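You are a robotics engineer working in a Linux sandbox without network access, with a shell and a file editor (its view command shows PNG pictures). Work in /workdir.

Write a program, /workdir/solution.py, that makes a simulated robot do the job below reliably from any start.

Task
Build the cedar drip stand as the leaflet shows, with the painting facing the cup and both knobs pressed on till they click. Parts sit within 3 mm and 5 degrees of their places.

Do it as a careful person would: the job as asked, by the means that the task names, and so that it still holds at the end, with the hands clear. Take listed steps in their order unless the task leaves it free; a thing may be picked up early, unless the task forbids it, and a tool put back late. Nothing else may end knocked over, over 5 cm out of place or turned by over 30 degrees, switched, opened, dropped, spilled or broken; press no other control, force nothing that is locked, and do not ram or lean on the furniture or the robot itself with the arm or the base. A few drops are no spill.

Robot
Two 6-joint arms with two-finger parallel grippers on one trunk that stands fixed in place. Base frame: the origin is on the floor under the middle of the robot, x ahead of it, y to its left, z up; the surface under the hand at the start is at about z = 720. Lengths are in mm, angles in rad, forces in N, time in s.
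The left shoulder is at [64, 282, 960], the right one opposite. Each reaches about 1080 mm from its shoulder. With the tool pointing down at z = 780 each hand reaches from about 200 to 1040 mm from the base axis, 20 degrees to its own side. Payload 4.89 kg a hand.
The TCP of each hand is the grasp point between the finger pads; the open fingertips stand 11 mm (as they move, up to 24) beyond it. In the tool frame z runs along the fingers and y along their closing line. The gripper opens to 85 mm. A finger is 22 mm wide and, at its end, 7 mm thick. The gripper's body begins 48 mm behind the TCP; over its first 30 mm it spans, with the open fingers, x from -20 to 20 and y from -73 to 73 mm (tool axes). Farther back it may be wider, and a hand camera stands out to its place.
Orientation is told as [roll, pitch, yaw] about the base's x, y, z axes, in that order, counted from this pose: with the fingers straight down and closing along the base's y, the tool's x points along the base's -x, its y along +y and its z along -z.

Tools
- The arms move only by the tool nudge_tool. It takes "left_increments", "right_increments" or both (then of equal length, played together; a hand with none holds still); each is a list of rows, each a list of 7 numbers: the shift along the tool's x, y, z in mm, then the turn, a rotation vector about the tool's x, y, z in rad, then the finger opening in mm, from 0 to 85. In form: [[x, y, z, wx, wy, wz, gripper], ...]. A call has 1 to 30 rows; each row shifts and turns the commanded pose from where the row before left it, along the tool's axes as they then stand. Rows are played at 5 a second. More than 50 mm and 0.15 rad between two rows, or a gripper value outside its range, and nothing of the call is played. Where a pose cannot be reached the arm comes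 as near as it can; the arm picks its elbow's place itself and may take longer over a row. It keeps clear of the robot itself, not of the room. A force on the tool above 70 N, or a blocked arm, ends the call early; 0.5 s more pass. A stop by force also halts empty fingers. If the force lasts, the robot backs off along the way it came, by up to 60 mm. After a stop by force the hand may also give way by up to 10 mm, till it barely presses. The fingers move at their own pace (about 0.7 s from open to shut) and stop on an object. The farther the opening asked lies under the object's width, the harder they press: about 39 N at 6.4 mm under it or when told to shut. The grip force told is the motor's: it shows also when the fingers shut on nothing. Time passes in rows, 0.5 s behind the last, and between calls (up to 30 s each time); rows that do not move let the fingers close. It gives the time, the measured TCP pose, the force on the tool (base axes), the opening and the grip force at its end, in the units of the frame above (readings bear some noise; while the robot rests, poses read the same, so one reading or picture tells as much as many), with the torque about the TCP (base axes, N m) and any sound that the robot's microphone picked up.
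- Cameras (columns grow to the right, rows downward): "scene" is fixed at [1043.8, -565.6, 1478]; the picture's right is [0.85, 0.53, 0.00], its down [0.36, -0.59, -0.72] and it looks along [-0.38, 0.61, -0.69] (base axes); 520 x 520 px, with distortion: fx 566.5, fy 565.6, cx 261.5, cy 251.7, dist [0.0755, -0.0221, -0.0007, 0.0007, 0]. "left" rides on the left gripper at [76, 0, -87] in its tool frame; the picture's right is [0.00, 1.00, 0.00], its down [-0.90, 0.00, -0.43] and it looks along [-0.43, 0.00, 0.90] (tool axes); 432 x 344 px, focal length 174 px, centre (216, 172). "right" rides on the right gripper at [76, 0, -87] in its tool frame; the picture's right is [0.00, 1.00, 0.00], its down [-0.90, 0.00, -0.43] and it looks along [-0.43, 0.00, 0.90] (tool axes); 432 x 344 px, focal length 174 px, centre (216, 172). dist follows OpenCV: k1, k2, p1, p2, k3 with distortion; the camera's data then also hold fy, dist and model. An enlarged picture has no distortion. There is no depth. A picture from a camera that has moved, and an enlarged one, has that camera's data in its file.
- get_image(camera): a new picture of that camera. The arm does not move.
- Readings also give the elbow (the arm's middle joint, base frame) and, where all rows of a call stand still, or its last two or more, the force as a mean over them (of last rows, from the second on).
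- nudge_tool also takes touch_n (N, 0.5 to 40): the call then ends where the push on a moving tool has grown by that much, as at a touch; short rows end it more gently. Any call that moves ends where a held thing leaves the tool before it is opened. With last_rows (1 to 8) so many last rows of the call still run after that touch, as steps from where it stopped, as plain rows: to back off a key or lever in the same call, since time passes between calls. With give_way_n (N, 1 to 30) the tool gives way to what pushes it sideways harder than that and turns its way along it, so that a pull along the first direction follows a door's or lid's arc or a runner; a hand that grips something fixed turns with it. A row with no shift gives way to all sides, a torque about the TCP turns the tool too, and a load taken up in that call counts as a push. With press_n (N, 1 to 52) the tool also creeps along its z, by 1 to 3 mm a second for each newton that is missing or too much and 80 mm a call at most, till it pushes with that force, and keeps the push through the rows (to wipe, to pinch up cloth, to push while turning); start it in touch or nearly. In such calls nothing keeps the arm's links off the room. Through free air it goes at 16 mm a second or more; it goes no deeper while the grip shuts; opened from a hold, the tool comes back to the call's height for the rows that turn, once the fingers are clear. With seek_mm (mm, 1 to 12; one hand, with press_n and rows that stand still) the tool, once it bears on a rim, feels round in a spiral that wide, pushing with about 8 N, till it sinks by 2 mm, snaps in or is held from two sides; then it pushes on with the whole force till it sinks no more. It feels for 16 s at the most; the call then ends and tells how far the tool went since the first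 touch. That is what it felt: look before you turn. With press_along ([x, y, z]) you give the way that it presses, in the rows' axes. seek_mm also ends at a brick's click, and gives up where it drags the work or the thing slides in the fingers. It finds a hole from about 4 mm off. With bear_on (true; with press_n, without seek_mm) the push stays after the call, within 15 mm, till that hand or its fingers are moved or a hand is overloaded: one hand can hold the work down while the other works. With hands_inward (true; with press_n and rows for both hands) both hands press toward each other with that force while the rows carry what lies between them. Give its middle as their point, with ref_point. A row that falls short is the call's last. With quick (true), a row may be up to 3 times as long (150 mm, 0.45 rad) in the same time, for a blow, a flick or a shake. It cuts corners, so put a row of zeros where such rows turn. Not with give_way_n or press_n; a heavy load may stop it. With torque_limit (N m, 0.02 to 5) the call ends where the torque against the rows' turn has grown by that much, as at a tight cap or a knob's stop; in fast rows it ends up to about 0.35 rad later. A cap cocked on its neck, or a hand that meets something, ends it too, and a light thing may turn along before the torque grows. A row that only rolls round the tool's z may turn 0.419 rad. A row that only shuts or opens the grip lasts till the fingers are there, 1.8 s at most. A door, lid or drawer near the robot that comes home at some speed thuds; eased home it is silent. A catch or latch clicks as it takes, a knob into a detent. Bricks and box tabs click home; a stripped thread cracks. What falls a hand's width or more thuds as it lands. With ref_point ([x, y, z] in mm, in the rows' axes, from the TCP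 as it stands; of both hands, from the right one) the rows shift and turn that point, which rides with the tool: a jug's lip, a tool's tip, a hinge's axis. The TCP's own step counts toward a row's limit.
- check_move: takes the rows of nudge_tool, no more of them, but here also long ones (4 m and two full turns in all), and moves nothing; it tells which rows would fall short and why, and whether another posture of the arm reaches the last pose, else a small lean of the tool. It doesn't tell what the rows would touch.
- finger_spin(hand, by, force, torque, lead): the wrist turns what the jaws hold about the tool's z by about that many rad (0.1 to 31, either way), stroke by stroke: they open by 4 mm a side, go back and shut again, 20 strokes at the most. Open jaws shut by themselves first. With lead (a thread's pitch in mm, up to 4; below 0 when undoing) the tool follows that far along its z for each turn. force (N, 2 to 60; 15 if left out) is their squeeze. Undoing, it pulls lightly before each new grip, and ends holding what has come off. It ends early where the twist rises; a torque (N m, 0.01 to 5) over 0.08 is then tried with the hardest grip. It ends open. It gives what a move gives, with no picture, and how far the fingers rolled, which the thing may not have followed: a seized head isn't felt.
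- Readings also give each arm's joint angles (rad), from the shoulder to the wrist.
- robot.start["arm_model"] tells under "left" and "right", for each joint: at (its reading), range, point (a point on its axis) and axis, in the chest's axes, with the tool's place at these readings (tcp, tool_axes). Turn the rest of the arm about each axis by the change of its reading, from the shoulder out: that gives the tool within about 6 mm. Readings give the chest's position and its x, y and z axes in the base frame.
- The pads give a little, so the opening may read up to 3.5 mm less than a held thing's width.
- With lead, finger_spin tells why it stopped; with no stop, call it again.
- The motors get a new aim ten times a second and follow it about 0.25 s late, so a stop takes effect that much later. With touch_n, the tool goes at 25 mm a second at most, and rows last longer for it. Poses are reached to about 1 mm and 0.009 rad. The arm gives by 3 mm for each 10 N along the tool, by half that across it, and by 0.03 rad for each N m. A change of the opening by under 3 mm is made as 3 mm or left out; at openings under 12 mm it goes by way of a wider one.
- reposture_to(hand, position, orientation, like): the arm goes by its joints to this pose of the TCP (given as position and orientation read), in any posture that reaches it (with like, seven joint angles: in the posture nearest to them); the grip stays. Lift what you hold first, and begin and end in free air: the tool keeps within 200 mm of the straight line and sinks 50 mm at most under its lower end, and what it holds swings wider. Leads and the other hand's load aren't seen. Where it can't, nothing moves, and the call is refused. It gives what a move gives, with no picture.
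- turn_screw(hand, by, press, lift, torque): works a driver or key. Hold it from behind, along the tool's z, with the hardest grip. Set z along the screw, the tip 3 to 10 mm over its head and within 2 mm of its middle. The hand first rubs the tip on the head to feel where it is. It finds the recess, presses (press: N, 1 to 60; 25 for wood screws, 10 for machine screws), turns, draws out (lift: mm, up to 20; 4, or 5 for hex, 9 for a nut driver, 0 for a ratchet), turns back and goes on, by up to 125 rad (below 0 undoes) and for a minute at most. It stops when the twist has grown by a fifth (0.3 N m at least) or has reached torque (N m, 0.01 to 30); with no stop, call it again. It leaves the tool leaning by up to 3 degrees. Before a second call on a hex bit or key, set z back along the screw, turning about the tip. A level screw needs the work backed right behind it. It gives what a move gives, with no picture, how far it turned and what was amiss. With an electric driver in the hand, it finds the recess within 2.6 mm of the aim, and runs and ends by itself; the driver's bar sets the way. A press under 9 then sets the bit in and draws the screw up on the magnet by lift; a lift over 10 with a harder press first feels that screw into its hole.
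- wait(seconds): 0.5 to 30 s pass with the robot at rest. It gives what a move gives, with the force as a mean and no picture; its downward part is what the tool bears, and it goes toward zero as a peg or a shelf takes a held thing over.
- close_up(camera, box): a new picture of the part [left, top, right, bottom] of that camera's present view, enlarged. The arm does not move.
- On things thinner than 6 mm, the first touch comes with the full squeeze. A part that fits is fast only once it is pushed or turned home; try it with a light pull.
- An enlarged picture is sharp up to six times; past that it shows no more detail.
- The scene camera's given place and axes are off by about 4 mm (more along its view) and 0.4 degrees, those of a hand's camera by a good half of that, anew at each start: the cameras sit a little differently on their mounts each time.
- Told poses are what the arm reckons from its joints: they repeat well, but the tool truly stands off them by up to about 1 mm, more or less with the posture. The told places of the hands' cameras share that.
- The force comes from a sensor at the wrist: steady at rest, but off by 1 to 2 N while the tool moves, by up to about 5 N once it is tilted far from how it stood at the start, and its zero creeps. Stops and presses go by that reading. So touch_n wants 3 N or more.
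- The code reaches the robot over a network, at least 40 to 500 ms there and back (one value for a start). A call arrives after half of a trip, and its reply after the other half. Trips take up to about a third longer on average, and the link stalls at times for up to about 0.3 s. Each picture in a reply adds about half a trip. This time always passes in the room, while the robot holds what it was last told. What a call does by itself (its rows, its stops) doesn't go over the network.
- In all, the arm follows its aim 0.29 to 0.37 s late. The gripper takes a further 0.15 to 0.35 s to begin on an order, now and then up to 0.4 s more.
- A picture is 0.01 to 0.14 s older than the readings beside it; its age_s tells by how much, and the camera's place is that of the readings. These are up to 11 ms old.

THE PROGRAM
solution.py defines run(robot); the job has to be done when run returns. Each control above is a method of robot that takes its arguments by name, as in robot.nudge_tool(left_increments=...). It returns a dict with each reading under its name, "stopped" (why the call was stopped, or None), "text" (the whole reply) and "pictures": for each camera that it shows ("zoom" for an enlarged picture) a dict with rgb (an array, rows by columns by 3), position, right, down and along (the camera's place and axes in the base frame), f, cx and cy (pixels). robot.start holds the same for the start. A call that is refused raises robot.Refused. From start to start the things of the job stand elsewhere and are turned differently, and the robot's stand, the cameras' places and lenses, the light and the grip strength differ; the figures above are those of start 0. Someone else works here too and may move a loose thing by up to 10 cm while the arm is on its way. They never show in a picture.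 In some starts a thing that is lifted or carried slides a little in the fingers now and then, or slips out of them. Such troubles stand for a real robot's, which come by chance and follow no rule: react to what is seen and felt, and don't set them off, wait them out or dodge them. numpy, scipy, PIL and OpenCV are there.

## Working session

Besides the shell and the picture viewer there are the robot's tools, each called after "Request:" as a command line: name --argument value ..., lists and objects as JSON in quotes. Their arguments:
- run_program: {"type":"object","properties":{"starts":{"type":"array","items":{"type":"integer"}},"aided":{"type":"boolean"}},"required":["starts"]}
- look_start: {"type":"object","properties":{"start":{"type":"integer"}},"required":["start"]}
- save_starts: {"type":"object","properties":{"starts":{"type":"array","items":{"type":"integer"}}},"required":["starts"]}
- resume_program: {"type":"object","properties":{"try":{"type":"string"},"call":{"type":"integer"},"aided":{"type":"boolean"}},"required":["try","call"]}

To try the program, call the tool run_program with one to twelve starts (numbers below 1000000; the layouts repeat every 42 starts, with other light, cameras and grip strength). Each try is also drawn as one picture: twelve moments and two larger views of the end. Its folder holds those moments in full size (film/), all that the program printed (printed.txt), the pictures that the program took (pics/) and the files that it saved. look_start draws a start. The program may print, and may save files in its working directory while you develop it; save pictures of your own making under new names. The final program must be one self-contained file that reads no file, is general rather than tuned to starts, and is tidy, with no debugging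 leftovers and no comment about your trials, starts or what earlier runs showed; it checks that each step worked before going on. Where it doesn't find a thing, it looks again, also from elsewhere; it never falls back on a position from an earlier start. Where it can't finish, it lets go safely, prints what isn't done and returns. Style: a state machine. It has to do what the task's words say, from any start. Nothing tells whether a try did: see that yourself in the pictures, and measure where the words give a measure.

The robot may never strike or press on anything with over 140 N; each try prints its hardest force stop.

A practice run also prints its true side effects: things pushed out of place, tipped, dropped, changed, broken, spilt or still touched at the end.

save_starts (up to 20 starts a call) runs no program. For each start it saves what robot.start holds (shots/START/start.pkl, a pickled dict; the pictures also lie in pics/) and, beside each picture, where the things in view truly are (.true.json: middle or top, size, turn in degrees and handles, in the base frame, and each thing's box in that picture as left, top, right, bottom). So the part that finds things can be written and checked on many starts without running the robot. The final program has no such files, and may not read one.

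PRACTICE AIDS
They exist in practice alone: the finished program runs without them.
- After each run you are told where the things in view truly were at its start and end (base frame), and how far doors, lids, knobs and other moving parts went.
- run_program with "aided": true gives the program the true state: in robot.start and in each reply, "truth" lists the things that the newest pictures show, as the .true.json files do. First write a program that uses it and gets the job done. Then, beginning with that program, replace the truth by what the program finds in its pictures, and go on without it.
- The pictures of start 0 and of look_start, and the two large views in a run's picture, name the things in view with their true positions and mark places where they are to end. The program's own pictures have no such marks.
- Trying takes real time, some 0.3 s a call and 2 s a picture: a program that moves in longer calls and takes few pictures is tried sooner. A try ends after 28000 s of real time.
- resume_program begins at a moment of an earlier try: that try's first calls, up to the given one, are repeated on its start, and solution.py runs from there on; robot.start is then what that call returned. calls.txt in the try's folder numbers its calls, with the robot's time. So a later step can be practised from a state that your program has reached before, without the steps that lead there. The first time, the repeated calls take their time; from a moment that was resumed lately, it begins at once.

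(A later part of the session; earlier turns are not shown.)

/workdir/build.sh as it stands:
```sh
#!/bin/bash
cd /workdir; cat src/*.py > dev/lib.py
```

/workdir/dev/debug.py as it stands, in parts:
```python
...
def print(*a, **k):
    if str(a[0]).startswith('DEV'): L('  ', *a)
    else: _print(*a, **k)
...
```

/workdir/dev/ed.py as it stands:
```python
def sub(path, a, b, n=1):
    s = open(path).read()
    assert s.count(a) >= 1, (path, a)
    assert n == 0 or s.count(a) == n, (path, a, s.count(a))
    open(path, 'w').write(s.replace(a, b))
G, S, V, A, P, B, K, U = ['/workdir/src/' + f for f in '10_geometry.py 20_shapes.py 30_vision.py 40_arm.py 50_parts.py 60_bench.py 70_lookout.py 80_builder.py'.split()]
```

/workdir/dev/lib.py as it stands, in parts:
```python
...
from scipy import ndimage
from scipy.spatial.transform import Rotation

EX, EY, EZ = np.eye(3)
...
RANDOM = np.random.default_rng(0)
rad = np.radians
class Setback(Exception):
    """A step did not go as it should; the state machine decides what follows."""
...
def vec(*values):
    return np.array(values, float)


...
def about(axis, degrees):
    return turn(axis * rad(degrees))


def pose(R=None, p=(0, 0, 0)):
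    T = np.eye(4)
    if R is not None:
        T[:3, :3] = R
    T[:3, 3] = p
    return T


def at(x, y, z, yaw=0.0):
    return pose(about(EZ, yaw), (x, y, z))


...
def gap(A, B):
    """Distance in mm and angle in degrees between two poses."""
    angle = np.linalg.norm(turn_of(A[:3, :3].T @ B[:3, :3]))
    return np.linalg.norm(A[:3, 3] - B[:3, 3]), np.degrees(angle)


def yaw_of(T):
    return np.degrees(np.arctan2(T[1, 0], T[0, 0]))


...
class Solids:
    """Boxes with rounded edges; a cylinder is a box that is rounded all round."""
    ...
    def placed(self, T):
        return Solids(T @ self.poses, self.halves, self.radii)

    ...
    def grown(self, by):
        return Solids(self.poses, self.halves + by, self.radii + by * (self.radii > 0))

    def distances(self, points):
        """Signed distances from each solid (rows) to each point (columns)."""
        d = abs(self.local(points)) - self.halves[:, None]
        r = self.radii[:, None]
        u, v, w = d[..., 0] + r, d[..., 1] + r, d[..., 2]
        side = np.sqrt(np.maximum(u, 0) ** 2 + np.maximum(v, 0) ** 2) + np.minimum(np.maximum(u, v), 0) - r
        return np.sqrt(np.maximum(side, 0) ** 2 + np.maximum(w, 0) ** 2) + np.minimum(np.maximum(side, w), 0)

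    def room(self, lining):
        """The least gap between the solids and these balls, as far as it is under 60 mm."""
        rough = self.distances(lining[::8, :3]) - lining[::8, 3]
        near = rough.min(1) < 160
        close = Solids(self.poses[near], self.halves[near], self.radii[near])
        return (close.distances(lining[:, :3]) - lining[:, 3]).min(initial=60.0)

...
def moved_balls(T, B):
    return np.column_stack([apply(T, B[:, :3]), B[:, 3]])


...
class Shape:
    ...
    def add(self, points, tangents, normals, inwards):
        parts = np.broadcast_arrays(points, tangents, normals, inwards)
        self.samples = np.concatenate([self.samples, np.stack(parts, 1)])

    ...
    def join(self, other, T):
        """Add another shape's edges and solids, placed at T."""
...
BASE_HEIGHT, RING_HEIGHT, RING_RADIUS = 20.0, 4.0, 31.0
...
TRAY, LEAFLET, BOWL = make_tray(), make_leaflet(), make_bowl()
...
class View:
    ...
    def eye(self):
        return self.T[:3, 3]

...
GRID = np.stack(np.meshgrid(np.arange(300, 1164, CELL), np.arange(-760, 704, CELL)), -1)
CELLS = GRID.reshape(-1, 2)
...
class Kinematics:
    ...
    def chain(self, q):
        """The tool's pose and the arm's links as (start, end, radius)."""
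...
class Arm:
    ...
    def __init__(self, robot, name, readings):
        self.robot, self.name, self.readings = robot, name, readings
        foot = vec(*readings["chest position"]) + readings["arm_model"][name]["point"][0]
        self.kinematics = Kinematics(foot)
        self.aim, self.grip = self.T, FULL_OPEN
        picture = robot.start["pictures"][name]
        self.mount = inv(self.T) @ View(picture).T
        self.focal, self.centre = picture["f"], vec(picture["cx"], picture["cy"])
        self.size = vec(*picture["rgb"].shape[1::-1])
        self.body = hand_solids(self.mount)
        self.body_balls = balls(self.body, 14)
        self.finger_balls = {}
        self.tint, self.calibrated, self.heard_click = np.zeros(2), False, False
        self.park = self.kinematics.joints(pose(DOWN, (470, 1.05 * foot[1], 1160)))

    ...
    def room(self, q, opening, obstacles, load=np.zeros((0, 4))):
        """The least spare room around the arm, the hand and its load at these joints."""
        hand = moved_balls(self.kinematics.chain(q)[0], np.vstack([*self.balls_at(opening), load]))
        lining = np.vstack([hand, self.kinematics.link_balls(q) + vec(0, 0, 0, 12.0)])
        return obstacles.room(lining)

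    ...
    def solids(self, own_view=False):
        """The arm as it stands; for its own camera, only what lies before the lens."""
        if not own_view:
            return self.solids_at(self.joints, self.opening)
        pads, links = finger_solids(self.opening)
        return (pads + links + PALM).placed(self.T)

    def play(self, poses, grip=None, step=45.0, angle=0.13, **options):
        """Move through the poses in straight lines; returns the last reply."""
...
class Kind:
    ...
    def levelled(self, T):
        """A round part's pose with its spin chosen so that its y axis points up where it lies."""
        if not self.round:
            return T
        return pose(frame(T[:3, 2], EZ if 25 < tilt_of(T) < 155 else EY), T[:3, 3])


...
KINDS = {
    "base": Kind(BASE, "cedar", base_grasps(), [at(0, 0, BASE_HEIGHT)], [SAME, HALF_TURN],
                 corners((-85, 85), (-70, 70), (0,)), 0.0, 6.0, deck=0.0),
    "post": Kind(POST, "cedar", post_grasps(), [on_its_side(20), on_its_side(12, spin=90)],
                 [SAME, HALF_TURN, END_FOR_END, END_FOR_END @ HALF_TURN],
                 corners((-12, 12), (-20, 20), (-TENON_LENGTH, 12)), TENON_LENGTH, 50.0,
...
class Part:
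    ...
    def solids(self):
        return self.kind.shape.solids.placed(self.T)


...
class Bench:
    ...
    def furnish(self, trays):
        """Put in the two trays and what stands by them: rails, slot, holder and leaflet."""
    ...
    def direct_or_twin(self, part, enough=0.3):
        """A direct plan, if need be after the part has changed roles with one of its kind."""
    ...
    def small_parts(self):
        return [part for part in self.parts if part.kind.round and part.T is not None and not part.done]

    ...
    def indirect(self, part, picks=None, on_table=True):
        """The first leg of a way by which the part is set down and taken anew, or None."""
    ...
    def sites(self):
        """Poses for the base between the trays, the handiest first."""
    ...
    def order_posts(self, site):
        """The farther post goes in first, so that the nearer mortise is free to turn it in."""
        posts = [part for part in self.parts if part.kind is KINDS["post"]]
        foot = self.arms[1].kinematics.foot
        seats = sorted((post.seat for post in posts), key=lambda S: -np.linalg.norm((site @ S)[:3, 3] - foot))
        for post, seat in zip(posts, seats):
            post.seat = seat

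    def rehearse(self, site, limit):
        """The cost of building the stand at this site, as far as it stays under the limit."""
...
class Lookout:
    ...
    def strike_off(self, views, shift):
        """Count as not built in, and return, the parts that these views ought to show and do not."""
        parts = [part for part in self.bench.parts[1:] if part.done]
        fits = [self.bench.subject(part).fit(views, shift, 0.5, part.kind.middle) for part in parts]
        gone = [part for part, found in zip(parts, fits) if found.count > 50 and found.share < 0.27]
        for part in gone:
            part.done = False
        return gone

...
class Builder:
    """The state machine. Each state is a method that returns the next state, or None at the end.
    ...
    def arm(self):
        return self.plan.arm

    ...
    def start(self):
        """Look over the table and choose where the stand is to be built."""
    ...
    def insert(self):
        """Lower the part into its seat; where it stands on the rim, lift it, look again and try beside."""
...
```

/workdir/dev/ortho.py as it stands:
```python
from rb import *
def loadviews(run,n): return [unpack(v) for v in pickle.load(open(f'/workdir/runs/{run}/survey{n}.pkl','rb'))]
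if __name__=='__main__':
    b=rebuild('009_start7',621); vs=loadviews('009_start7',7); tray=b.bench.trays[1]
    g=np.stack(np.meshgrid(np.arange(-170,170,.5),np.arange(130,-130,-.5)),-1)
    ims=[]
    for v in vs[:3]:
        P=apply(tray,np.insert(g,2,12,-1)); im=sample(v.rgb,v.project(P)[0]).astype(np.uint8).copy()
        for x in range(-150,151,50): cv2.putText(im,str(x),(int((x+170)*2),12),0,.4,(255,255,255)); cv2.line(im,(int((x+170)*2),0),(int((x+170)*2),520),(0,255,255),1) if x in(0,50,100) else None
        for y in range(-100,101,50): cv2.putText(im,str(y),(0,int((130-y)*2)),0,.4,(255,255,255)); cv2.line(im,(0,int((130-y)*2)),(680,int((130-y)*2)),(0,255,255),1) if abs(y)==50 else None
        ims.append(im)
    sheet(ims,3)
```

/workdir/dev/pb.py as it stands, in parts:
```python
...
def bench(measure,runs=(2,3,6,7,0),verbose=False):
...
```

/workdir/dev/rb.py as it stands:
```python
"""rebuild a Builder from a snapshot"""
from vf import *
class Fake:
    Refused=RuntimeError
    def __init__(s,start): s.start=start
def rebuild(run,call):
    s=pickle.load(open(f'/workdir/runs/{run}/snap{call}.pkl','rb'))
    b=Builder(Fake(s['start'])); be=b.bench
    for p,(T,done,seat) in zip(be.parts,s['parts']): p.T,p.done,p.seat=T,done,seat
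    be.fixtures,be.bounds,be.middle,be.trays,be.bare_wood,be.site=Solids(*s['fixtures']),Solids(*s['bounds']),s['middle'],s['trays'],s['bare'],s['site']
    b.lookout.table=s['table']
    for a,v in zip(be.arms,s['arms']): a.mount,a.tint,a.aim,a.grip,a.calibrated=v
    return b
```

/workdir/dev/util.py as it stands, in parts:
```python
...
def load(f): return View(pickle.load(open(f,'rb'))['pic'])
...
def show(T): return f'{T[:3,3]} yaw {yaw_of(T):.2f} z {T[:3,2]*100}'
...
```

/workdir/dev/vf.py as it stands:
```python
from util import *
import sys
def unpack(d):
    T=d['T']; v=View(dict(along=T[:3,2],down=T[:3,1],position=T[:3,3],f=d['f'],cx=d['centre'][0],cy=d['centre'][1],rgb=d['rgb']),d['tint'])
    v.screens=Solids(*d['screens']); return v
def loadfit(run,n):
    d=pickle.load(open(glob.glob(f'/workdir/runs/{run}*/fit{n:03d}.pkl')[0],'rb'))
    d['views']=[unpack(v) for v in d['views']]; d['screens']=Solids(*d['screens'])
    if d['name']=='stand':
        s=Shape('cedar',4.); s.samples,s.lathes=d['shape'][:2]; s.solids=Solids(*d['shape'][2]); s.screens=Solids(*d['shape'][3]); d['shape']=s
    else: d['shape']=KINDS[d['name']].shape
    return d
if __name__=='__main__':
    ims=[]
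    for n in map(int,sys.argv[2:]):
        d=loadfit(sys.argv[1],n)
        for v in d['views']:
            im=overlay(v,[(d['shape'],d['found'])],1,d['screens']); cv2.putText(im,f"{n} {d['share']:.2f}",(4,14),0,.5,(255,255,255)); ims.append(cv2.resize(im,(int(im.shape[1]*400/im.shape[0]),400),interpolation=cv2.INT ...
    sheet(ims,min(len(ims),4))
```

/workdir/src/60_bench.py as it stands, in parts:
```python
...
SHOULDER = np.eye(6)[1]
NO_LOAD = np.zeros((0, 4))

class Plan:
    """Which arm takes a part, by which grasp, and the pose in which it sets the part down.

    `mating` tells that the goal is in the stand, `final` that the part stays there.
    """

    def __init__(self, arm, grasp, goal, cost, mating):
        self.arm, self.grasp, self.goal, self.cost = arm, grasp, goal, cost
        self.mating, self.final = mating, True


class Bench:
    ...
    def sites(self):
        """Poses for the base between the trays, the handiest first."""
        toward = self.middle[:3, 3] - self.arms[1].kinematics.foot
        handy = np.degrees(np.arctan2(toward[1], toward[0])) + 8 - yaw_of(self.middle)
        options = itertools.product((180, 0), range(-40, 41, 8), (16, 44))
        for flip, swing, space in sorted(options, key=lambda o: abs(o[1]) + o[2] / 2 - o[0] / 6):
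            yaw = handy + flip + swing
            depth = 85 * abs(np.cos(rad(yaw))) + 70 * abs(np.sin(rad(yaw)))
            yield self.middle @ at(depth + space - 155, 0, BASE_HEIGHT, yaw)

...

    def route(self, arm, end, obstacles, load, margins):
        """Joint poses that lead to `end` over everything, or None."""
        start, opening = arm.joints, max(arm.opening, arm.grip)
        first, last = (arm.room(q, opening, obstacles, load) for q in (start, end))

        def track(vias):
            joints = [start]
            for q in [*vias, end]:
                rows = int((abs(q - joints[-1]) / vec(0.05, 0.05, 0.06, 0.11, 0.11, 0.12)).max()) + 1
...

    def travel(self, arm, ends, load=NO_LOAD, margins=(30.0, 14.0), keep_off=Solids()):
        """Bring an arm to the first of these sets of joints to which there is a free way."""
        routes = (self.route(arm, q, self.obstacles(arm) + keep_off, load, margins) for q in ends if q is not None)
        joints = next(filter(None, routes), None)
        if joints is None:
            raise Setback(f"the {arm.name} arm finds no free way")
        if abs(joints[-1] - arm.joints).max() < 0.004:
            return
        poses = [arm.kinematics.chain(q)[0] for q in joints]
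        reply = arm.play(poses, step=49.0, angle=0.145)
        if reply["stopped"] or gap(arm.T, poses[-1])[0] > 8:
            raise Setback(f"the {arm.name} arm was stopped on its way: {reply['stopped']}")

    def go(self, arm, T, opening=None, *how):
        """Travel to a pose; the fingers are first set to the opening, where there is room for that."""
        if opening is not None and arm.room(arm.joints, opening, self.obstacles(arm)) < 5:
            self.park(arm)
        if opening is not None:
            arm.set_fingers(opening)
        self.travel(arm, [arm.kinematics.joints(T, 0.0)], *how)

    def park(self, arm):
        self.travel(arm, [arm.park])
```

View /workdir/pics/m.png

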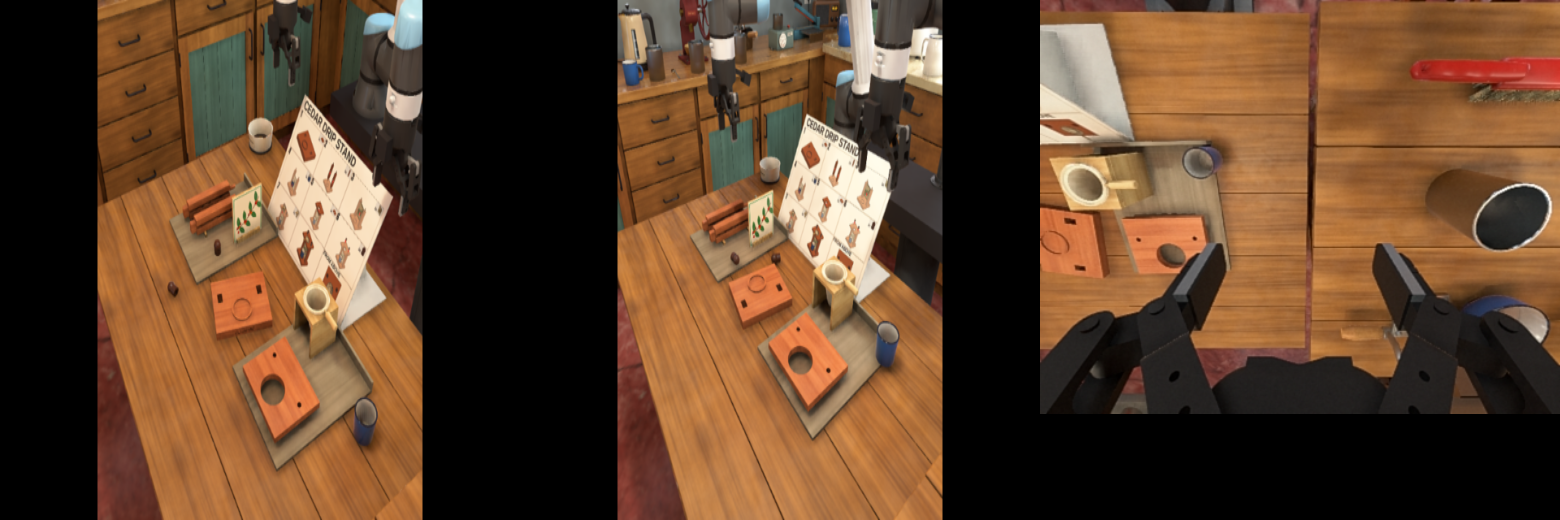

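```bash
cd /workdir/dev && python - <<'E'
from ed import *
s=open(B).read()
a=s.index('    def route(self'); b=s.index('    def go(self')
s=s[:a]+'''    def travel(self, arm, ends, load=NO_LOAD, margins=(30.0, 14.0), keep_off=Solids()):
        """Bring an arm to the first of these sets of joints to which there is a free way."""
        obstacles = self.obstacles(arm) + keep_off
        routes = [Route(arm, q, obstacles, load) for q in ends if q is not None]
        ways = itertools.chain((route.plain(margins) for route in routes), (route.winding() for route in routes))
        joints = next(filter(None, ways), None)
        if joints is None:
            raise Setback(f"the {arm.name} arm finds no free way")
        if abs(joints[-1] - arm.joints).max() > 0.004:
            stopped = arm.play([arm.kinematics.chain(q)[0] for q in joints], step=49.0, angle=0.145)["stopped"]
            if stopped:
                raise Setback(f"the {arm.name} arm was stopped on its way: {stopped}")

'''+s[b:]
s=s.replace('''        self.travel(arm, [arm.kinematics.joints(T, 0.0)], *how)
''','''        self.travel(arm, [arm.kinematics.joints(T, 0.0)], *how)
        if gap(arm.T, T)[0] > 8 and (arm.play([T], step=20.0)["stopped"] or gap(arm.T, T)[0] > 8):
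            raise Setback(f"the {arm.name} arm falls short of its aim")
''')
s=s.replace('''class Plan:
''','''class Route:
    """The search for a free way of an arm, with its load, from where it is to a set of joints."""

    ROW = vec(0.05, 0.05, 0.06, 0.11, 0.11, 0.12)

    def __init__(self, arm, end, obstacles, load):
        self.arm, self.start, self.end = arm, arm.joints, end
        self.around = max(arm.opening, arm.grip), obstacles, load
        self.ends = [(arm.kinematics.chain(q)[0][:3, 3], arm.room(q, *self.around)) for q in (self.start, end)]

    def clear(self, q, margin):
        """Whether the arm keeps the margin here; near a tight end of the way it needs less."""
        point = self.arm.kinematics.chain(q)[0][:3, 3]
        needed = min(margin, *(room - 1.5 + 0.15 * np.linalg.norm(point - end) for end, room in self.ends))
        return point[0] > 300 and self.arm.room(q, *self.around) > needed

    def leg(self, a, b, density=1):
        return np.linspace(a, b, density * (int((abs(b - a) / self.ROW).max()) + 1) + 1)[1:]

    def free(self, a, b, margin):
        return all(self.clear(q, margin) for q in RANDOM.permutation(self.leg(a, b, 2)))

    def rows(self, stations):
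        """The joints row by row, with a halt at each corner."""
        return [q for a, b in zip(stations, stations[1:]) for q in (*self.leg(a, b), b)][:-1]

    def plain(self, margins):
        """Straight there, or with the arm lifted on the way; None where neither is free."""
        lifts = [(a, b) for lift in (0.02, 0.06, 0.13, 0.23, 0.36, 0.5)
                 for a, b in ((lift, lift / 8), (lift / 8, lift), (lift, lift))]
        ways = [[]] + [[self.start + a * SHOULDER, self.end + b * SHOULDER] for a, b in lifts]
        for margin, vias in itertools.product(margins, ways):
            stations = [self.start, *vias, self.end]
            if all(self.free(a, b, margin) for a, b in zip(stations, stations[1:])):
                return self.rows(stations)
        return None

    def winding(self, margin=10.0):
        """The shortest free way through stations that are strewn at random, or None."""
        kinematics, nodes = self.arm.kinematics, [self.start, self.end]
        for share, spread in zip(RANDOM.uniform(-0.5, 1.5, 300).clip(0, 1), RANDOM.uniform(0.3, 4.0, 300)):
            q = self.start + share * (self.end - self.start) + spread * (RANDOM.normal(size=6) * self.ROW + 0.1 * SHOULDER)
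            if kinematics.joints(kinematics.chain(q)[0]) is not None and self.clear(q, margin):
                nodes.append(q)
        lengths, known = np.linalg.norm((np.array(nodes)[:, None] - nodes) / self.ROW, axis=2) ** 1.15 + 4, set()
        for _ in range(500):
            before, way = csgraph.dijkstra(lengths, indices=1, return_predecessors=True)[1], [0]
            while way[-1] != 1 and before[way[-1]] >= 0:
                way.append(before[way[-1]])
            legs = sorted(set(zip(way, way[1:])) - known)
            blocked = next((leg for leg in legs if not self.free(nodes[leg[0]], nodes[leg[1]], margin) or known.add(leg)), None)
            if blocked is None:
                return self.rows([nodes[i] for i in way]) or None
            lengths[blocked] = lengths[blocked[::-1]] = 0
        return None


class Plan:
''')
s=s.replace('''        for flip, swing, space in sorted(options, key=lambda o: abs(o[1]) + o[2] / 2 - o[0] / 6):
''','''        for flip, swing, space in sorted(options, key=lambda o: abs(o[1]) + o[2] / 2 - o[0]):
''')
open(B,'w').write(s)
sub(G,'from scipy.spatial','from scipy.sparse import csgraph\nfrom scipy.spatial')
sub(A,'(470, 1.05 * foot[1], 1160)','(450, 1.25 * foot[1], 1190)')
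sub(K,'parts = [part for part in self.bench.parts[1:] if part.done]\n','parts = [part for part in self.bench.parts[1:] if part.done and part.kind.colour == "cedar"]\n')
E
grep -n "def sites" -A12 ../src/60_bench.py; grep -n "site " ../runs/018_start*/log.txt | cut -c1-150; cat p6.py | head -40
```

```text
279:    def sites(self):
280-        """Poses for the base between the trays, the handiest first."""
281-        toward = self.middle[:3, 3] - self.arms[1].kinematics.foot
282-        handy = np.degrees(np.arctan2(toward[1], toward[0])) + 8 - yaw_of(self.middle)
283-        options = itertools.product((180, 0), range(-40, 41, 8), (16, 44))
284-        for flip, swing, space in sorted(options, key=lambda o: abs(o[1]) + o[2] / 2 - o[0]):
285-            yaw = handy + flip + swing
286-            depth = 85 * abs(np.cos(rad(yaw))) + 70 * abs(np.sin(rad(yaw)))
287-            yield self.middle @ at(depth + space - 155, 0, BASE_HEIGHT, yaw)
288-
289-    def order_posts(self, site):
290-        """The farther post goes in first, so that the nearer mortise is free to turn it in."""
291-        posts = [part for part in self.parts if part.kind is KINDS["post"]]
../runs/018_start13/log.txt:25:    site [ 651.3 -117.6  740. ] yaw -138.0 z [0. 0. 1.]
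../runs/018_start2/log.txt:25:    site [ 749.3 -118.3  740. ] yaw -141.2 z [0. 0. 1.]
../runs/018_start4/log.txt:25:    site [716.  -70.4 740. ] yaw -136.9 z [0. 0. 1.]
../runs/018_start5/log.txt:25:    site [653.8 -65.7 740. ] yaw -134.4 z [0. 0. 1.]
../runs/018_start6/log.txt:25:    site [763.2  25.7 740. ] yaw -140.7 z [0. 0. 1.]
../runs/018_start7/log.txt:25:    site [805.2 -66.9 740. ] yaw 32.5 z [0. 0. 1.]
from rb import *
b=rebuild('009_start13',98); be=b.bench; l,r=be.arms
l.readings['left_opening']=72.8; l.grip=72.8; l.readings['right_opening']=24
l.aim=loadfit('009_start13',37)['views'][0].T@inv(l.mount); E=loadfit('009_start13',40)['views'][0].T@inv(l.mount)
P=loadfit('009_start13',41)['found']; be.parts[2].T=P
r.aim=P@[g for g in KINDS['post'].grasps if abs(g.T[:3,3]-(0,-12,113)).max()<1.5 and g.T[2,0]<-.9][0].T
print(l.aim[:3,3],E[:3,3],r.aim[:3,3]); print(l.joints,l.kinematics.joints(E))
js=be.route(l,l.kinematics.joints(E),be.obstacles(l),NO_LOAD,(30.,14.))
post=be.parts[1].solids()
for q in js:
    T=l.kinematics.chain(q)[0]
    print(q,T[:3,3],f'post hand {post.room(moved_balls(T,np.vstack(l.balls_at(72.8)))):.0f} links {post.room(l.kinematics.link_balls(q)):.0f}')
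```

```bash
cd /workdir && ./build.sh && cd dev && cat > t8.py <<'E'
from ortho import *
import time,os,re
def snaps(run): return sorted(int(re.findall(r'\d+',f)[0]) for f in os.listdir(f'/workdir/runs/{run}') if f.startswith('snap'))
def parked(run,call=None):
    b=rebuild(run,call or snaps(run)[0])
    for a in b.bench.arms:
        a.aim=a.kinematics.chain(a.park)[0]; a.readings[a.name+'_opening']=85.; a.grip=85.
    return b
if __name__=='__main__':
    b=parked('018_start7'); be=b.bench
    for p in be.parts: print(p.name,show(p.T))
    for site in be.sites():
        t=time.time(); print(show(site)[:40],round(be.rehearse(site,8),2),round(time.time()-t,1))
E
python t8.py | head -60
```

```text
base [856.41 -57.29 737.32] yaw 162.43 z [  0.16   0.73 100.  ]
first post [ 929.89 -395.73  757.17] yaw 89.53 z [-100.      0.84    0.31]
second post [ 928.62 -331.84  757.97] yaw 89.91 z [-100.      0.16   -0.12]
panel [ 774.73 -241.5   728.  ] yaw 179.54 z [  0.   0. 100.]
cup [780. 312. 721.] yaw 0.00 z [  0.   0. 100.]
top board [907.64 178.34 735.85] yaw 89.53 z [ -0.41   0.22 100.  ]
first knob [1036.   -276.    716.83] yaw 0.00 z [  0.   0. 100.]
second knob [ 892.   -240.    716.83] yaw 0.00 z [  0.   0. 100.]
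sock [745.48 113.02 818.  ] yaw -180.00 z [  0.   0. 100.]
[805.17 -66.86 740.  ] yaw -147.51 z [   8.34 0.4
[802.3  -66.85 740.  ] yaw -155.51 z [   9.03 0.6
[805.91 -66.86 740.  ] yaw -139.51 z [   8.4 0.3
[833.17 -66.97 740.  ] yaw -147.51 z [   8.96 0.4
[797.36 -66.83 740.  ] yaw -163.51 z [   8.23 0.5
[804.5  -66.86 740.  ] yaw -131.51 z [   8.67 0.3
[830.3  -66.96 740.  ] yaw -155.51 z [   12.0 0.8
[833.91 -66.97 740.  ] yaw -139.51 z [   13.48 0.6
[790.45 -66.8  740.  ] yaw -171.51 z [   8.18 0.5
[800.98 -66.84 740.  ] yaw -123.51 z [   13.93 0.7
[825.36 -66.94 740.  ] yaw -163.51 z [   12.0 0.9
[832.5  -66.97 740.  ] yaw -131.51 z [   13.45 0.5
[781.69 -66.77 740.  ] yaw -179.51 z [   8.21 0.5
[795.42 -66.82 740.  ] yaw -115.51 z [   8.06 0.3
[818.45 -66.91 740.  ] yaw -171.51 z [   8.18 0.5
[828.98 -66.95 740.  ] yaw -123.51 z [   13.68 0.6
[789.01 -66.79 740.  ] yaw 172.49 z [  0 9.38 0.5
[787.91 -66.79 740.  ] yaw -107.51 z [   12.0 0.4
[809.69 -66.88 740.  ] yaw -179.51 z [   8.44 0.4
[823.42 -66.93 740.  ] yaw -115.51 z [   8.01 0.2
[817.01 -66.91 740.  ] yaw 172.49 z [  0 12.0 0.7
[815.91 -66.9  740.  ] yaw -107.51 z [   8.01 0.2
[805.17 -66.86 740.  ] yaw 32.49 z [  0. 7.42 1.6
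[802.3  -66.85 740.  ] yaw 24.49 z [  0. 13.73 0.8
[805.91 -66.86 740.  ] yaw 40.49 z [  0. 10.29 1.5
[833.17 -66.97 740.  ] yaw 32.49 z [  0. 12.0 0.8
[797.36 -66.83 740.  ] yaw 16.49 z [  0. 9.88 0.6
[804.5  -66.86 740.  ] yaw 48.49 z [  0. 10.76 1.8
[830.3  -66.96 740.  ] yaw 24.49 z [  0. 13.66 0.9
[833.91 -66.97 740.  ] yaw 40.49 z [  0. 10.79 1.7
[790.45 -66.8  740.  ] yaw 8.49 z [  0.  9.76 0.6
[800.98 -66.84 740.  ] yaw 56.49 z [  0. 8.07 0.3
[825.36 -66.94 740.  ] yaw 16.49 z [  0. 10.19 0.5
[832.5  -66.97 740.  ] yaw 48.49 z [  0. 10.62 1.7
[781.69 -66.77 740.  ] yaw 0.49 z [  0.  8.52 0.4
[795.42 -66.82 740.  ] yaw 64.49 z [  0. 12.0 0.4
[818.45 -66.91 740.  ] yaw 8.49 z [  0.  9.95 0.7
[828.98 -66.95 740.  ] yaw 56.49 z [  0. 10.98 1.5
[789.01 -66.79 740.  ] yaw -7.51 z [  0. 12.0 0.6
[787.91 -66.79 740.  ] yaw 72.49 z [  0. 12.0 0.4
[809.69 -66.88 740.  ] yaw 0.49 z [  0.  8.26 0.9
[823.42 -66.93 740.  ] yaw 64.49 z [  0. 8.33 0.3
[817.01 -66.91 740.  ] yaw -7.51 z [  0. 12.0 0.8
[815.91 -66.9  740.  ] yaw 72.49 z [  0. 12.0 0.5
```

```bash
cd /workdir/dev && cat > t9.py <<'E'
from t8 import *
def detail(be,site):
    saved=[(p.T,p.done) for p in be.parts]; be.order_posts(site); be.base.T,be.base.done=site,True; out=[]
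    for part in be.parts[1:]:
        if part.T is not None:
            plan=be.direct_or_twin(part,.6) or be.indirect(part,on_table=False)
            out.append(f'{part.name[:8]}:'+(f'{plan.arm.name[0]}{plan.cost:.1f}{"" if plan.final else "i"}' if plan else '---'))
        part.T,part.done=site@part.seat,True
    for p,(T,d) in zip(be.parts,saved): p.T,p.done=T,d
    return ' '.join(out)
if __name__=='__main__':
    b=parked('018_start7'); be=b.bench
    for i,site in enumerate(be.sites()):
        if i in (0,1,2,4,5,8,12,13,22): print(show(site)[:34],detail(be,site))
    for run in ('018_start2','018_start4','018_start5','018_start6','018_start13'):
        be=parked(run).bench; print(run,be.middle[:2,3],show(be.site)[:34],detail(be,be.site))
E
python t9.py
```

```text
[805.17 -66.86 740.  ] yaw -147.51 first po:r1.3 second p:--- panel:r0.2 cup:l0.0 top boar:l0.9 first kn:r1.0 second k:--- sock:l0.2
[802.3  -66.85 740.  ] yaw -155.51 first po:r3.0i second p:--- panel:r0.1 cup:l0.0 top boar:l0.9 first kn:r1.0 second k:--- sock:l0.2
[805.91 -66.86 740.  ] yaw -139.51 first po:r1.2 second p:--- panel:r0.2 cup:l0.0 top boar:l1.0 first kn:r1.0 second k:--- sock:l0.2
[797.36 -66.83 740.  ] yaw -163.51 first po:r2.2i second p:--- panel:r0.0 cup:l0.0 top boar:l0.9 first kn:r1.0 second k:--- sock:l0.2
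[804.5  -66.86 740.  ] yaw -131.51 first po:r1.4 second p:--- panel:r0.2 cup:l0.0 top boar:l1.1 first kn:r1.0 second k:--- sock:l0.2
[790.45 -66.8  740.  ] yaw -171.51 first po:r2.2i second p:--- panel:r0.0 cup:l0.0 top boar:l0.9 first kn:r1.0 second k:--- sock:l0.2
[781.69 -66.77 740.  ] yaw -179.51 first po:r2.2i second p:--- panel:r0.0 cup:l0.0 top boar:l0.9 first kn:r1.0 second k:--- sock:l0.2
[795.42 -66.82 740.  ] yaw -115.51 first po:r1.9 second p:--- panel:r0.2 cup:l0.0 top boar:--- first kn:r1.0 second k:--- sock:l0.2
[805.17 -66.86 740.  ] yaw 32.49 z first po:r1.3 second p:r1.7 panel:r0.1 cup:--- top boar:l0.6 first kn:r1.0 second k:--- sock:r0.6
018_start2 [ 778.16 -118.64] [ 749.28 -118.33  740.  ] yaw -141 first po:r0.9 second p:r1.6 panel:r0.0 cup:l0.0 top boar:l0.5 first kn:r1.0 second k:--- sock:l0.2
018_start4 [744.92 -69.68] [715.96 -70.41 740.  ] yaw -136.92 first po:r0.9 second p:r1.2 panel:r0.0 cup:l0.0 top boar:l0.4 first kn:l1.0 second k:--- sock:l0.2
018_start5 [683.35 -65.72] [653.82 -65.68 740.  ] yaw -134.39 first po:r0.9 second p:r1.2 panel:l0.0 cup:l0.0 top boar:l0.2 first kn:--- second k:--- sock:l0.2
018_start6 [792.1   24.88] [763.19  25.69 740.  ] yaw -140.71 first po:r2.3 second p:r0.3 panel:l0.3 cup:l0.3 top boar:l0.2 first kn:--- second k:r1.3 sock:l0.2
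018_start13 [ 680.17 -116.96] [ 651.27 -117.63  740.  ] yaw -137 first po:r0.8 second p:r1.0 panel:r0.0 cup:--- top boar:l0.2 first kn:--- second k:--- sock:l0.2
```

```bash
cd /workdir/dev && ls ../shots | tr '\n' ' '; grep -l "true.json" *.py; sed -n 1,40p pb.py; sed -n 1,30p p5.py
```

```text
0 1 10 11 12 13 14 15 16 17 18 19 2 3 4 5 6 7 8 9 col.py
sv.py
"""benchmark of panel measurements"""
from vf import *
import re
def nominal():
    s=Shape('cedar',4.); s.join(BASE,np.eye(4)); s.join(POST,at(-62,20,0)); s.join(POST,at(62,20,0,180)); return s
NOM=nominal()
def sets(run):
    """groups (one per grasp): list of dict(n, views(raw), stand prior, panel prior, P reckoned, tool pos, contact)"""
    log=open(f'/workdir/runs/{run}/log.txt').read().split('\n')
    groups=[]; cur=None; stands=[]; tool=None; part=''; lastfound=None; P=None; contact=None
    for ln in log:
        m=re.match(r'== (\w+) \[(.*)\]',ln)
        if m:
            state,part=m.groups()
            if part=='panel' and state in('grasp','carry'):
                cur=[]; groups.append(cur); lastfound=None
            continue
        if part!='panel' or cur is None: continue
        m=re.search(r'nudge r .*p=\[(.*?)\]',ln)
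        if m: tool=np.array(m.group(1).split(),float)
        m=re.search(r'DEV short ([-\d.]+)',ln)
        if m and cur and 'contact' not in cur[-1]: cur[-1]['contact']=tool-cur[-1]['tool']; cur[-1]['short']=float(m.group(1))
        m=re.search(r'fit#(\d+) (\w+) views (\d)',ln)
        if m and state in('align','insert'):
            n=int(m.group(1))
            if m.group(2)=='stand': stands.append(n)
            elif stands:
                d=loadfit(run,n)
                if cur and lastfound is not None: P=d['T']@inv(lastfound)@P
                else: P=d['T']
                sts=[loadfit(run,k) for k in stands if k>n-4]; stands=[]
                cur.append(dict(n=n,sts=sts,d=d,P=P,tool=tool)); lastfound=d['found']
            elif cur:
                # later fits of the same measurement: take the one that was kept
                d=loadfit(run,n); cur[-1]['multi']=True
                lastfound=None if False else lastfound
    return [[s for s in g if s['P'][2,3]<915] for g in groups if len(g)>1]
def old_measure(s):
    B=s['sts'][0]['T']; views=[]
    for st in s['sts']:
from vf import *
s=pickle.load(open('../runs/009_start13/snap98.pkl','rb'))
d=loadfit('009_start13',33); v=d['views'][0]
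L=s['middle']@at(-155,0,0)@SHEET
# boundary pixels of the white band
g=v.rgb.mean(2); sat=v.rgb.max(2)-v.rgb.min(2)
white=(g>215)&(sat<30)
for x in (280,330,380,420):
    ys=np.nonzero(white[:200,x])[0]
    for y in (ys.min(),ys.max()):
        r=v.rays(vec(x,y)); e=apply(inv(L),v.eye); rl=r@L[:3,:3]
        print(x,y,[ (e+rl*(z-e[2])/rl[2]).round(1) for z in (297,302,306)])
```

```bash
cd /workdir/dev && python - <<'E'
import json,glob
f=glob.glob('/workdir/shots/7/**/*.true.json',recursive=True); print(f)
for g in f:
    d=json.load(open(g))
    things=d if isinstance(d,list) else d.get('things',d)
    print(g,[t['name'] for t in things])
for t in things[:0]: print(t)
d=json.load(open([g for g in f if 'scene' in g][0]))
for t in (d if isinstance(d,list) else d['things']): print({k:v for k,v in t.items() if k!='box'})
E
```

```text
['/workdir/shots/7/pics/000_scene.true.json', '/workdir/shots/7/pics/000_right.true.json', '/workdir/shots/7/pics/000_left.true.json']
/workdir/shots/7/pics/000_scene.true.json ['cedar stand base', 'grooved post', 'grooved post', 'painted panel', 'little blue cup', 'cedar top board', 'new coffee sock', 'dark knob', 'dark knob', 'drip stand leaflet', 'sock board', 'white collecting cup', 'post board']
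/workdir/shots/7/pics/000_right.true.json ['cedar stand base', 'grooved post', 'grooved post', 'painted panel', 'little blue cup', 'cedar top board', 'new coffee sock', 'dark knob', 'dark knob', 'drip stand leaflet', 'sock board', 'white collecting cup', 'post board']
/workdir/shots/7/pics/000_left.true.json ['cedar stand base', 'grooved post', 'grooved post', 'painted panel', 'little blue cup', 'cedar top board', 'new coffee sock', 'dark knob', 'dark knob', 'drip stand leaflet', 'sock board', 'white collecting cup', 'post board']
{'name': 'cedar stand base', 'centre': [855.0, -55.0, 732.0], 'size': [170.0, 140.0, 24.0], 'yaw': 163.0, 'tilt': 0, 'foot_top_z': [720.0, 744.0]}
{'name': 'grooved post', 'centre': [846.0, -392.0, 756.0], 'size': [24.0, 40.0, 205.0], 'yaw': 90.0, 'tilt': 90, 'foot_top_z': [736.0, 776.0]}
{'name': 'grooved post', 'centre': [846.0, -329.0, 756.0], 'size': [24.0, 40.0, 205.0], 'yaw': 90.0, 'tilt': 90, 'foot_top_z': [736.0, 776.0]}
{'name': 'painted panel', 'centre': [775.0, -240.0, 788.0], 'size': [110.0, 6.0, 120.0], 'yaw': 180.0, 'tilt': 0, 'foot_top_z': [728.0, 848.0]}
{'name': 'little blue cup', 'centre': [783.0, 317.0, 754.0], 'size': [56.0, 55.0, 58.0], 'yaw': -172.0, 'tilt': 14, 'foot_top_z': [718.0, 789.0]}
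{'name': 'cedar top board', 'centre': [905.0, 180.0, 747.0], 'size': [170.0, 140.0, 14.0], 'yaw': 90.0, 'tilt': 0, 'foot_top_z': [740.0, 754.0]}
{'name': 'new coffee sock', 'centre': [745.0, 141.0, 786.0], 'size': [78.0, 126.0, 92.0], 'yaw': -180.0, 'tilt': 0, 'foot_top_z': [740.0, 832.0]}
{'name': 'dark knob', 'centre': [890.0, -240.0, 744.0], 'size': [25.0, 25.0, 32.0], 'yaw': 90.0, 'tilt': 0, 'foot_top_z': [728.0, 760.0]}
{'name': 'dark knob', 'centre': [1037.0, -278.0, 732.0], 'size': [25.0, 25.0, 32.0], 'yaw': -22.0, 'tilt': 86, 'foot_top_z': [715.0, 748.0]}
{'name': 'drip stand leaflet', 'centre': [584.0, -65.0, 853.0], 'size': [420.0, 193.0, 265.0], 'yaw': 90.0, 'tilt': 0, 'foot_top_z': [720.0, 985.0]}
{'name': 'sock board', 'centre': [835.0, 180.0, 769.0], 'size': [240.0, 310.0, 98.0], 'yaw': 90.0, 'tilt': 0, 'foot_top_z': [720.0, 818.0]}
{'name': 'white collecting cup', 'centre': [535.0, -545.0, 745.0], 'size': [102.0, 102.0, 50.0], 'yaw': 90.0, 'tilt': 0, 'foot_top_z': [720.0, 770.0]}
{'name': 'post board', 'centre': [835.0, -310.0, 735.0], 'size': [240.0, 310.0, 30.0], 'yaw': 90.0, 'tilt': 0, 'foot_top_z': [720.0, 750.0]}
```

```bash
cd /workdir/dev && python - <<'E'
from ed import *
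s=open(B).read()
a=s.index('    def sites(self'); b=s.index('    def travel(self')
s=s[:a]+'''    def sites(self):
        """Poses for the base between the trays, its front away from the right arm, the handiest first."""
        toward = self.middle[:3, 3] - self.arms[1].kinematics.foot
        handy = np.degrees(np.arctan2(toward[1], toward[0])) + 188 - yaw_of(self.middle)
        for swing, space in sorted(itertools.product(range(-40, 41, 8), (16, 44)), key=lambda o: abs(o[0]) + o[1] / 2):
            yaw = handy + swing
            depth = 85 * abs(np.cos(rad(yaw))) + 70 * abs(np.sin(rad(yaw)))
            yield self.middle @ at(depth + space - 155, 0, BASE_HEIGHT, yaw)

    def rehearse(self, site, limit):
        """The cost of building the stand at this site, as far as it stays under the limit."""
        saved = [(part.T, part.done) for part in self.parts]
        lining = moved_balls(site, self.base.kind.balls)
        total = sum(1.0 for part in self.small_parts() if part.solids().room(lining) < 55)
        self.base.T, self.base.done = site, True
        for part in self.parts[1:]:
            if part.T is not None and part.kind is not KINDS["knob"] and total < limit:
                plan = self.direct_or_twin(part, 0.6) or self.indirect(part, on_table=False)
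                total += plan.cost if plan else 3.0 if part.kind.round else 6.0
            part.T, part.done = site @ part.seat, True
        for part, (T, done) in zip(self.parts, saved):
            part.T, part.done = T, done
        return total

    def choose_site(self):
        """Settle where the stand is built and which of its posts goes in first."""
        first, second = (part for part in self.parts if part.kind is KINDS["post"])
        best, order = np.inf, (first.seat, second.seat)
        for site, seats in itertools.product(self.sites(), (order, order[::-1])):
            first.seat, second.seat = seats
            cost = self.rehearse(site, best)
            if cost < best:
                best, self.site, order = cost - 0.2, site, seats
        first.seat, second.seat = order

'''+s[b:]
open(B,'w').write(s)
E
cd .. && ./build.sh && cd dev && cat > tb.py <<'E'
"""benches from the truth"""
from t9 import *
def truth(k):
    out={}
    for t in json.load(open(f'/workdir/shots/{k}/pics/000_scene.true.json')): out.setdefault(t['name'],[]).append(t)
    return out
def bench(k):
    st=pickle.load(open(f'/workdir/shots/{k}/start.pkl','rb')); b=Builder(Fake(st)); be=b.bench; t=truth(k)
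    for a in be.arms: a.aim=a.kinematics.chain(a.park)[0]; a.readings[a.name+'_opening']=85.
    be.furnish([at(*t[n][0]['centre'][:2],728,0) for n in ('post board','sock board')])
    if 'white collecting cup' in t: be.fixtures+=BOWL.solids.placed(at(*t['white collecting cup'][0]['centre'][:2],720)).grown(4)
    b.lookout.table=(abs(GRID-be.middle[:2,3]-(22,8))<(378,540)).all(-1)
    wood=b.lookout.table&(be.fixtures.distances(np.insert(CELLS,2,722,1)).min(0).reshape(GRID.shape[:2])>0)
    be.bare_wood=ndimage.uniform_filter(wood.astype(np.float32),25)
    base=t['cedar stand base'][0]; be.base.T=at(*base['centre'][:2],740,base['yaw'])
    for p in be.parts:
        if p.kind.stores:
            i=int(p.name=='second post'); p.T=be.trays[p.kind.stores[i][0]]@p.kind.stores[i][1]
    def small(p,d):
        R=np.eye(3) if d['tilt']<45 else about(EZ,d['yaw'])@about(EX,86)
        p.T=p.kind.levelled(pose(R,vec(*d['centre'])-R@p.kind.middle))
    if 'little blue cup' in t: small(be.parts[4],t['little blue cup'][0])
    for p,d in zip(be.parts[6:8],t.get('dark knob',[])): small(p,d)
    return b
def detail(be,site):
    saved=[(p.T,p.done) for p in be.parts]; be.base.T,be.base.done=site,True; out=[]
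    for part in be.parts[1:]:
        if part.T is not None:
            plan=be.direct_or_twin(part,.6) or be.indirect(part)
            out.append(f'{part.name[:8]}:'+(f'{plan.arm.name[0]}{plan.cost:.1f}{"" if plan.final else "i"}' if plan else '---'))
        part.T,part.done=site@part.seat,True
    for p,(T,d) in zip(be.parts,saved): p.T,p.done=T,d
    return ' '.join(out)
if __name__=='__main__':
    sites={}
    for k in range(20):
        be=bench(k).bench; t=time.time(); be.choose_site(); sites[k]=(be.site,be.parts[1].seat,be.parts[2].seat)
        print(k,be.middle[:2,3],f'{yaw_of(be.site):.0f} x{be.site[0,3]-be.middle[0,3]:.0f}',be.parts[1].seat[0,3],f'{time.time()-t:.0f}s',detail(be,be.site),flush=True)
    pickle.dump(sites,open('sites.pkl','wb'))
E
timeout 570 python tb.py
```

```text
Traceback (most recent call last):
  File "/workdir/dev/tb.py", line 37, in <module>
    be=bench(k).bench; t=time.time(); be.choose_site(); sites[k]=(be.site,be.parts[1].seat,be.parts[2].seat)
       ~~~~~^^^
  File "/workdir/dev/tb.py", line 8, in bench
    st=pickle.load(open(f'/workdir/shots/{k}/start.pkl','rb')); b=Builder(Fake(st)); be=b.bench; t=truth(k)
                                                                                                   ~~~~~^^^
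  File "/workdir/dev/tb.py", line 5, in truth
    for t in json.load(open(f'/workdir/shots/{k}/pics/000_scene.true.json')): out.setdefault(t['name'],[]).append(t)
                                                                                             ~^^^^^^^^
TypeError: string indices must be integers, not 'str'
```

```bash
cd /workdir/dev && sed -i "s|for t in json.load(open(f'/workdir/shots/{k}/pics/000_scene.true.json')): out|for t in json.load(open(f'/workdir/shots/{k}/pics/000_scene.true.json'))['things']: out|" tb.py && timeout 570 python tb.py
```

```text
0 [685.  35.] -136 x-29 -62.0 11s first po:r1.2 second p:r0.3 panel:l0.0 cup:l0.0 top boar:l0.2 first kn:r1.8 second k:r1.3 sock:l0.2
1 [698.5  81. ] -134 x-30 -62.0 13s first po:r1.0 second p:r0.3 panel:l0.0 cup:l0.0 top boar:l0.2 first kn:r1.8 second k:r1.1 sock:l0.2
2 [ 780.5 -118. ] -141 x-29 62.0 12s first po:r1.6 second p:r-0.0 panel:r0.0 cup:l0.2 top boar:l0.4 first kn:r0.7 second k:r5.4i sock:l0.2
3 [779.5  21. ] -141 x-29 -62.0 15s first po:r1.3 second p:r0.3 panel:l0.2 cup:l0.0 top boar:l0.2 first kn:r1.1 second k:r1.2 sock:l0.2
4 [746. -71.] -153 x-32 -62.0 11s first po:r1.5 second p:r0.3 panel:r0.0 cup:l0.0 top boar:l0.3 first kn:r0.7 second k:l3.2 sock:l0.2
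5 [685. -65.] -150 x-31 -62.0 10s first po:r1.5 second p:r0.7 panel:l0.0 cup:l0.0 top boar:l0.2 first kn:r1.1 second k:r1.1 sock:l0.2
6 [793.  26.] -141 x-29 -62.0 19s first po:r1.5 second p:r0.3 panel:l0.3 cup:l0.4 top boar:l0.2 first kn:r1.1 second k:--- sock:l0.2
7 [835. -65.] -163 x-38 -62.0 16s first po:r3.4i second p:r0.3 panel:r0.0 cup:l0.0 top boar:l0.5 first kn:r0.7 second k:r2.7 sock:l0.2Traceback (most recent call last):
  File "/workdir/dev/tb.py", line 37, in <module>
    be=bench(k).bench; t=time.time(); be.choose_site(); sites[k]=(be.site,be.parts[1].seat,be.parts[2].seat)
       ~~~~~^^^
  File "/workdir/dev/tb.py", line 10, in bench
    be.furnish([at(*t[n][0]['centre'][:2],728,0) for n in ('post board','sock board')])
                    ~^^^
KeyError: 'post board'
```

```bash
cd /workdir/dev && python - <<'E'
from ed import *
s=open(B).read()
a=s.index('    def choose_site(self'); b=s.index('    def travel(self')
s=s[:a]+'''    def choose_site(self):
        """Settle where the stand is built, and which post goes first and into which mortise."""
        first, second = (part for part in self.parts if part.kind is KINDS["post"])
        options = itertools.product(self.sites(), itertools.permutations((first.seat, second.seat)),
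                                    itertools.permutations((first.T, second.T)))
        best, chosen = np.inf, None
        for option in options:
            site, (first.seat, second.seat), (first.T, second.T) = option
            cost = self.rehearse(site, best)
            if cost < best:
                best, chosen = cost - 0.2, option
        self.site, (first.seat, second.seat), (first.T, second.T) = chosen

'''+s[b:]
open(B,'w').write(s)
sub('tb.py','''    for t in json.load(open(f'/workdir/shots/{k}/pics/000_scene.true.json'))['things']: out.setdefault(t['name'],[]).append(t)
''','''    for cam in ('scene','left','right'):
        for t in json.load(open(f'/workdir/shots/{k}/pics/000_{cam}.true.json'))['things']:
            if all(t['centre']!=u['centre'] for u in out.get(t['name'],[])): out.setdefault(t['name'],[]).append(t)
    for a,b,d in (('post board','sock board',-490),('sock board','post board',490)):
        if a not in out: out[a]=[dict(centre=np.add(out[b][0]['centre'],(0,d,0)))]
''')
E
cd .. && ./build.sh && cd dev && (timeout 1500 python tb.py > tb.txt 2>&1 &) ; sleep 560; cat tb.txt
```

```text
0 [685.  35.] -136 x-29 -62.0 20s first po:r1.2 second p:r0.3 panel:l0.0 cup:l0.0 top boar:l0.2 first kn:r1.8 second k:r1.3 sock:l0.2
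1 [698.5  81. ] -134 x-30 -62.0 20s first po:r1.0 second p:r0.3 panel:l0.0 cup:l0.0 top boar:l0.2 first kn:r1.8 second k:r1.1 sock:l0.2
2 [ 780.5 -118. ] -141 x-29 62.0 22s first po:r1.6 second p:r-0.0 panel:r0.0 cup:l0.2 top boar:l0.4 first kn:r0.7 second k:r5.4i sock:l0.2
3 [779.5  21. ] -141 x-29 -62.0 28s first po:r1.3 second p:r0.3 panel:l0.2 cup:l0.0 top boar:l0.2 first kn:r1.1 second k:r1.2 sock:l0.2
4 [746. -71.] -153 x-32 -62.0 20s first po:r1.5 second p:r0.3 panel:r0.0 cup:l0.0 top boar:l0.3 first kn:r0.7 second k:l3.2 sock:l0.2
5 [685. -65.] -150 x-31 -62.0 19s first po:r1.5 second p:r0.7 panel:l0.0 cup:l0.0 top boar:l0.2 first kn:r1.1 second k:r1.1 sock:l0.2
6 [793.  26.] -141 x-29 -62.0 38s first po:r1.5 second p:r0.3 panel:l0.3 cup:l0.4 top boar:l0.2 first kn:r1.1 second k:--- sock:l0.2
7 [835. -65.] -163 x-38 -62.0 32s first po:r3.4i second p:r0.3 panel:r0.0 cup:l0.0 top boar:l0.5 first kn:r0.7 second k:r2.7 sock:l0.2
8 [803. -33.] -144 x-29 62.0 27s first po:r2.1 second p:r0.3 panel:r0.0 cup:l0.0 top boar:l0.4 first kn:r1.1 second k:r5.3i sock:l0.2
9 [780.  32.] -140 x-29 -62.0 29s first po:r1.3 second p:r0.3 panel:l0.0 cup:l0.0 top boar:l0.2 first kn:r1.3 second k:r1.1 sock:l0.2
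10 [685. -15.] -139 x-29 62.0 25s first po:r1.5 second p:r0.3 panel:l0.0 cup:l0.4 top boar:l0.2 first kn:r1.1 second k:r1.1 sock:l0.2
11 [756.  27.] -139 x-29 -62.0 20s first po:r1.2 second p:r0.3 panel:l0.0 cup:l0.0 top boar:l0.2 first kn:r1.8 second k:r5.1i sock:l0.2
12 [735. -81.] -137 x-1 62.0 16s first po:r1.6 second p:r0.2 panel:r0.0 cup:l0.0 top boar:l0.4 first kn:r1.3 second k:r4.1i sock:l0.2
13 [ 681.5 -117. ] -138 x-29 62.0 15s first po:r1.5 second p:r-0.0 panel:r0.0 cup:l0.0 top boar:l0.2 first kn:r1.3 second k:--- sock:l0.2
14 [801.5 -81. ] -147 x-2 62.0 23s first po:r1.8 second p:r0.3 panel:r0.1 cup:l0.0 top boar:l0.5 first kn:r1.1 second k:r2.7 sock:l0.2
15 [726.5  88. ] -135 x-29 -62.0 23s first po:r1.0 second p:r0.3 panel:l0.0 cup:l0.0 top boar:l0.2 first kn:r1.8 second k:l7.1i sock:l0.2
16 [785. -65.] -154 x-32 -62.0 20s first po:r1.6 second p:r0.3 panel:r0.0 cup:l0.0 top boar:l0.4 first kn:r1.1 second k:r2.7 sock:l0.2
17 [ 691. -123.] -139 x-29 62.0 14s first po:r1.5 second p:r-0.0 panel:r0.0 cup:l0.0 top boar:l0.3 first kn:r1.3 second k:r1.1 sock:l0.2
18 [685. -65.] -150 x-31 -62.0 18s first po:r1.5 second p:r0.7 panel:l0.0 cup:l0.0 top boar:l0.2 first kn:r1.8 second k:r1.1 sock:l0.2
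19 [ 735. -115.] -164 x-38 -62.0 18s first po:r1.5 second p:r0.7 panel:r0.0 cup:l0.4 top boar:l0.5 first kn:r1.1 second k:r1.3 sock:l0.2
```

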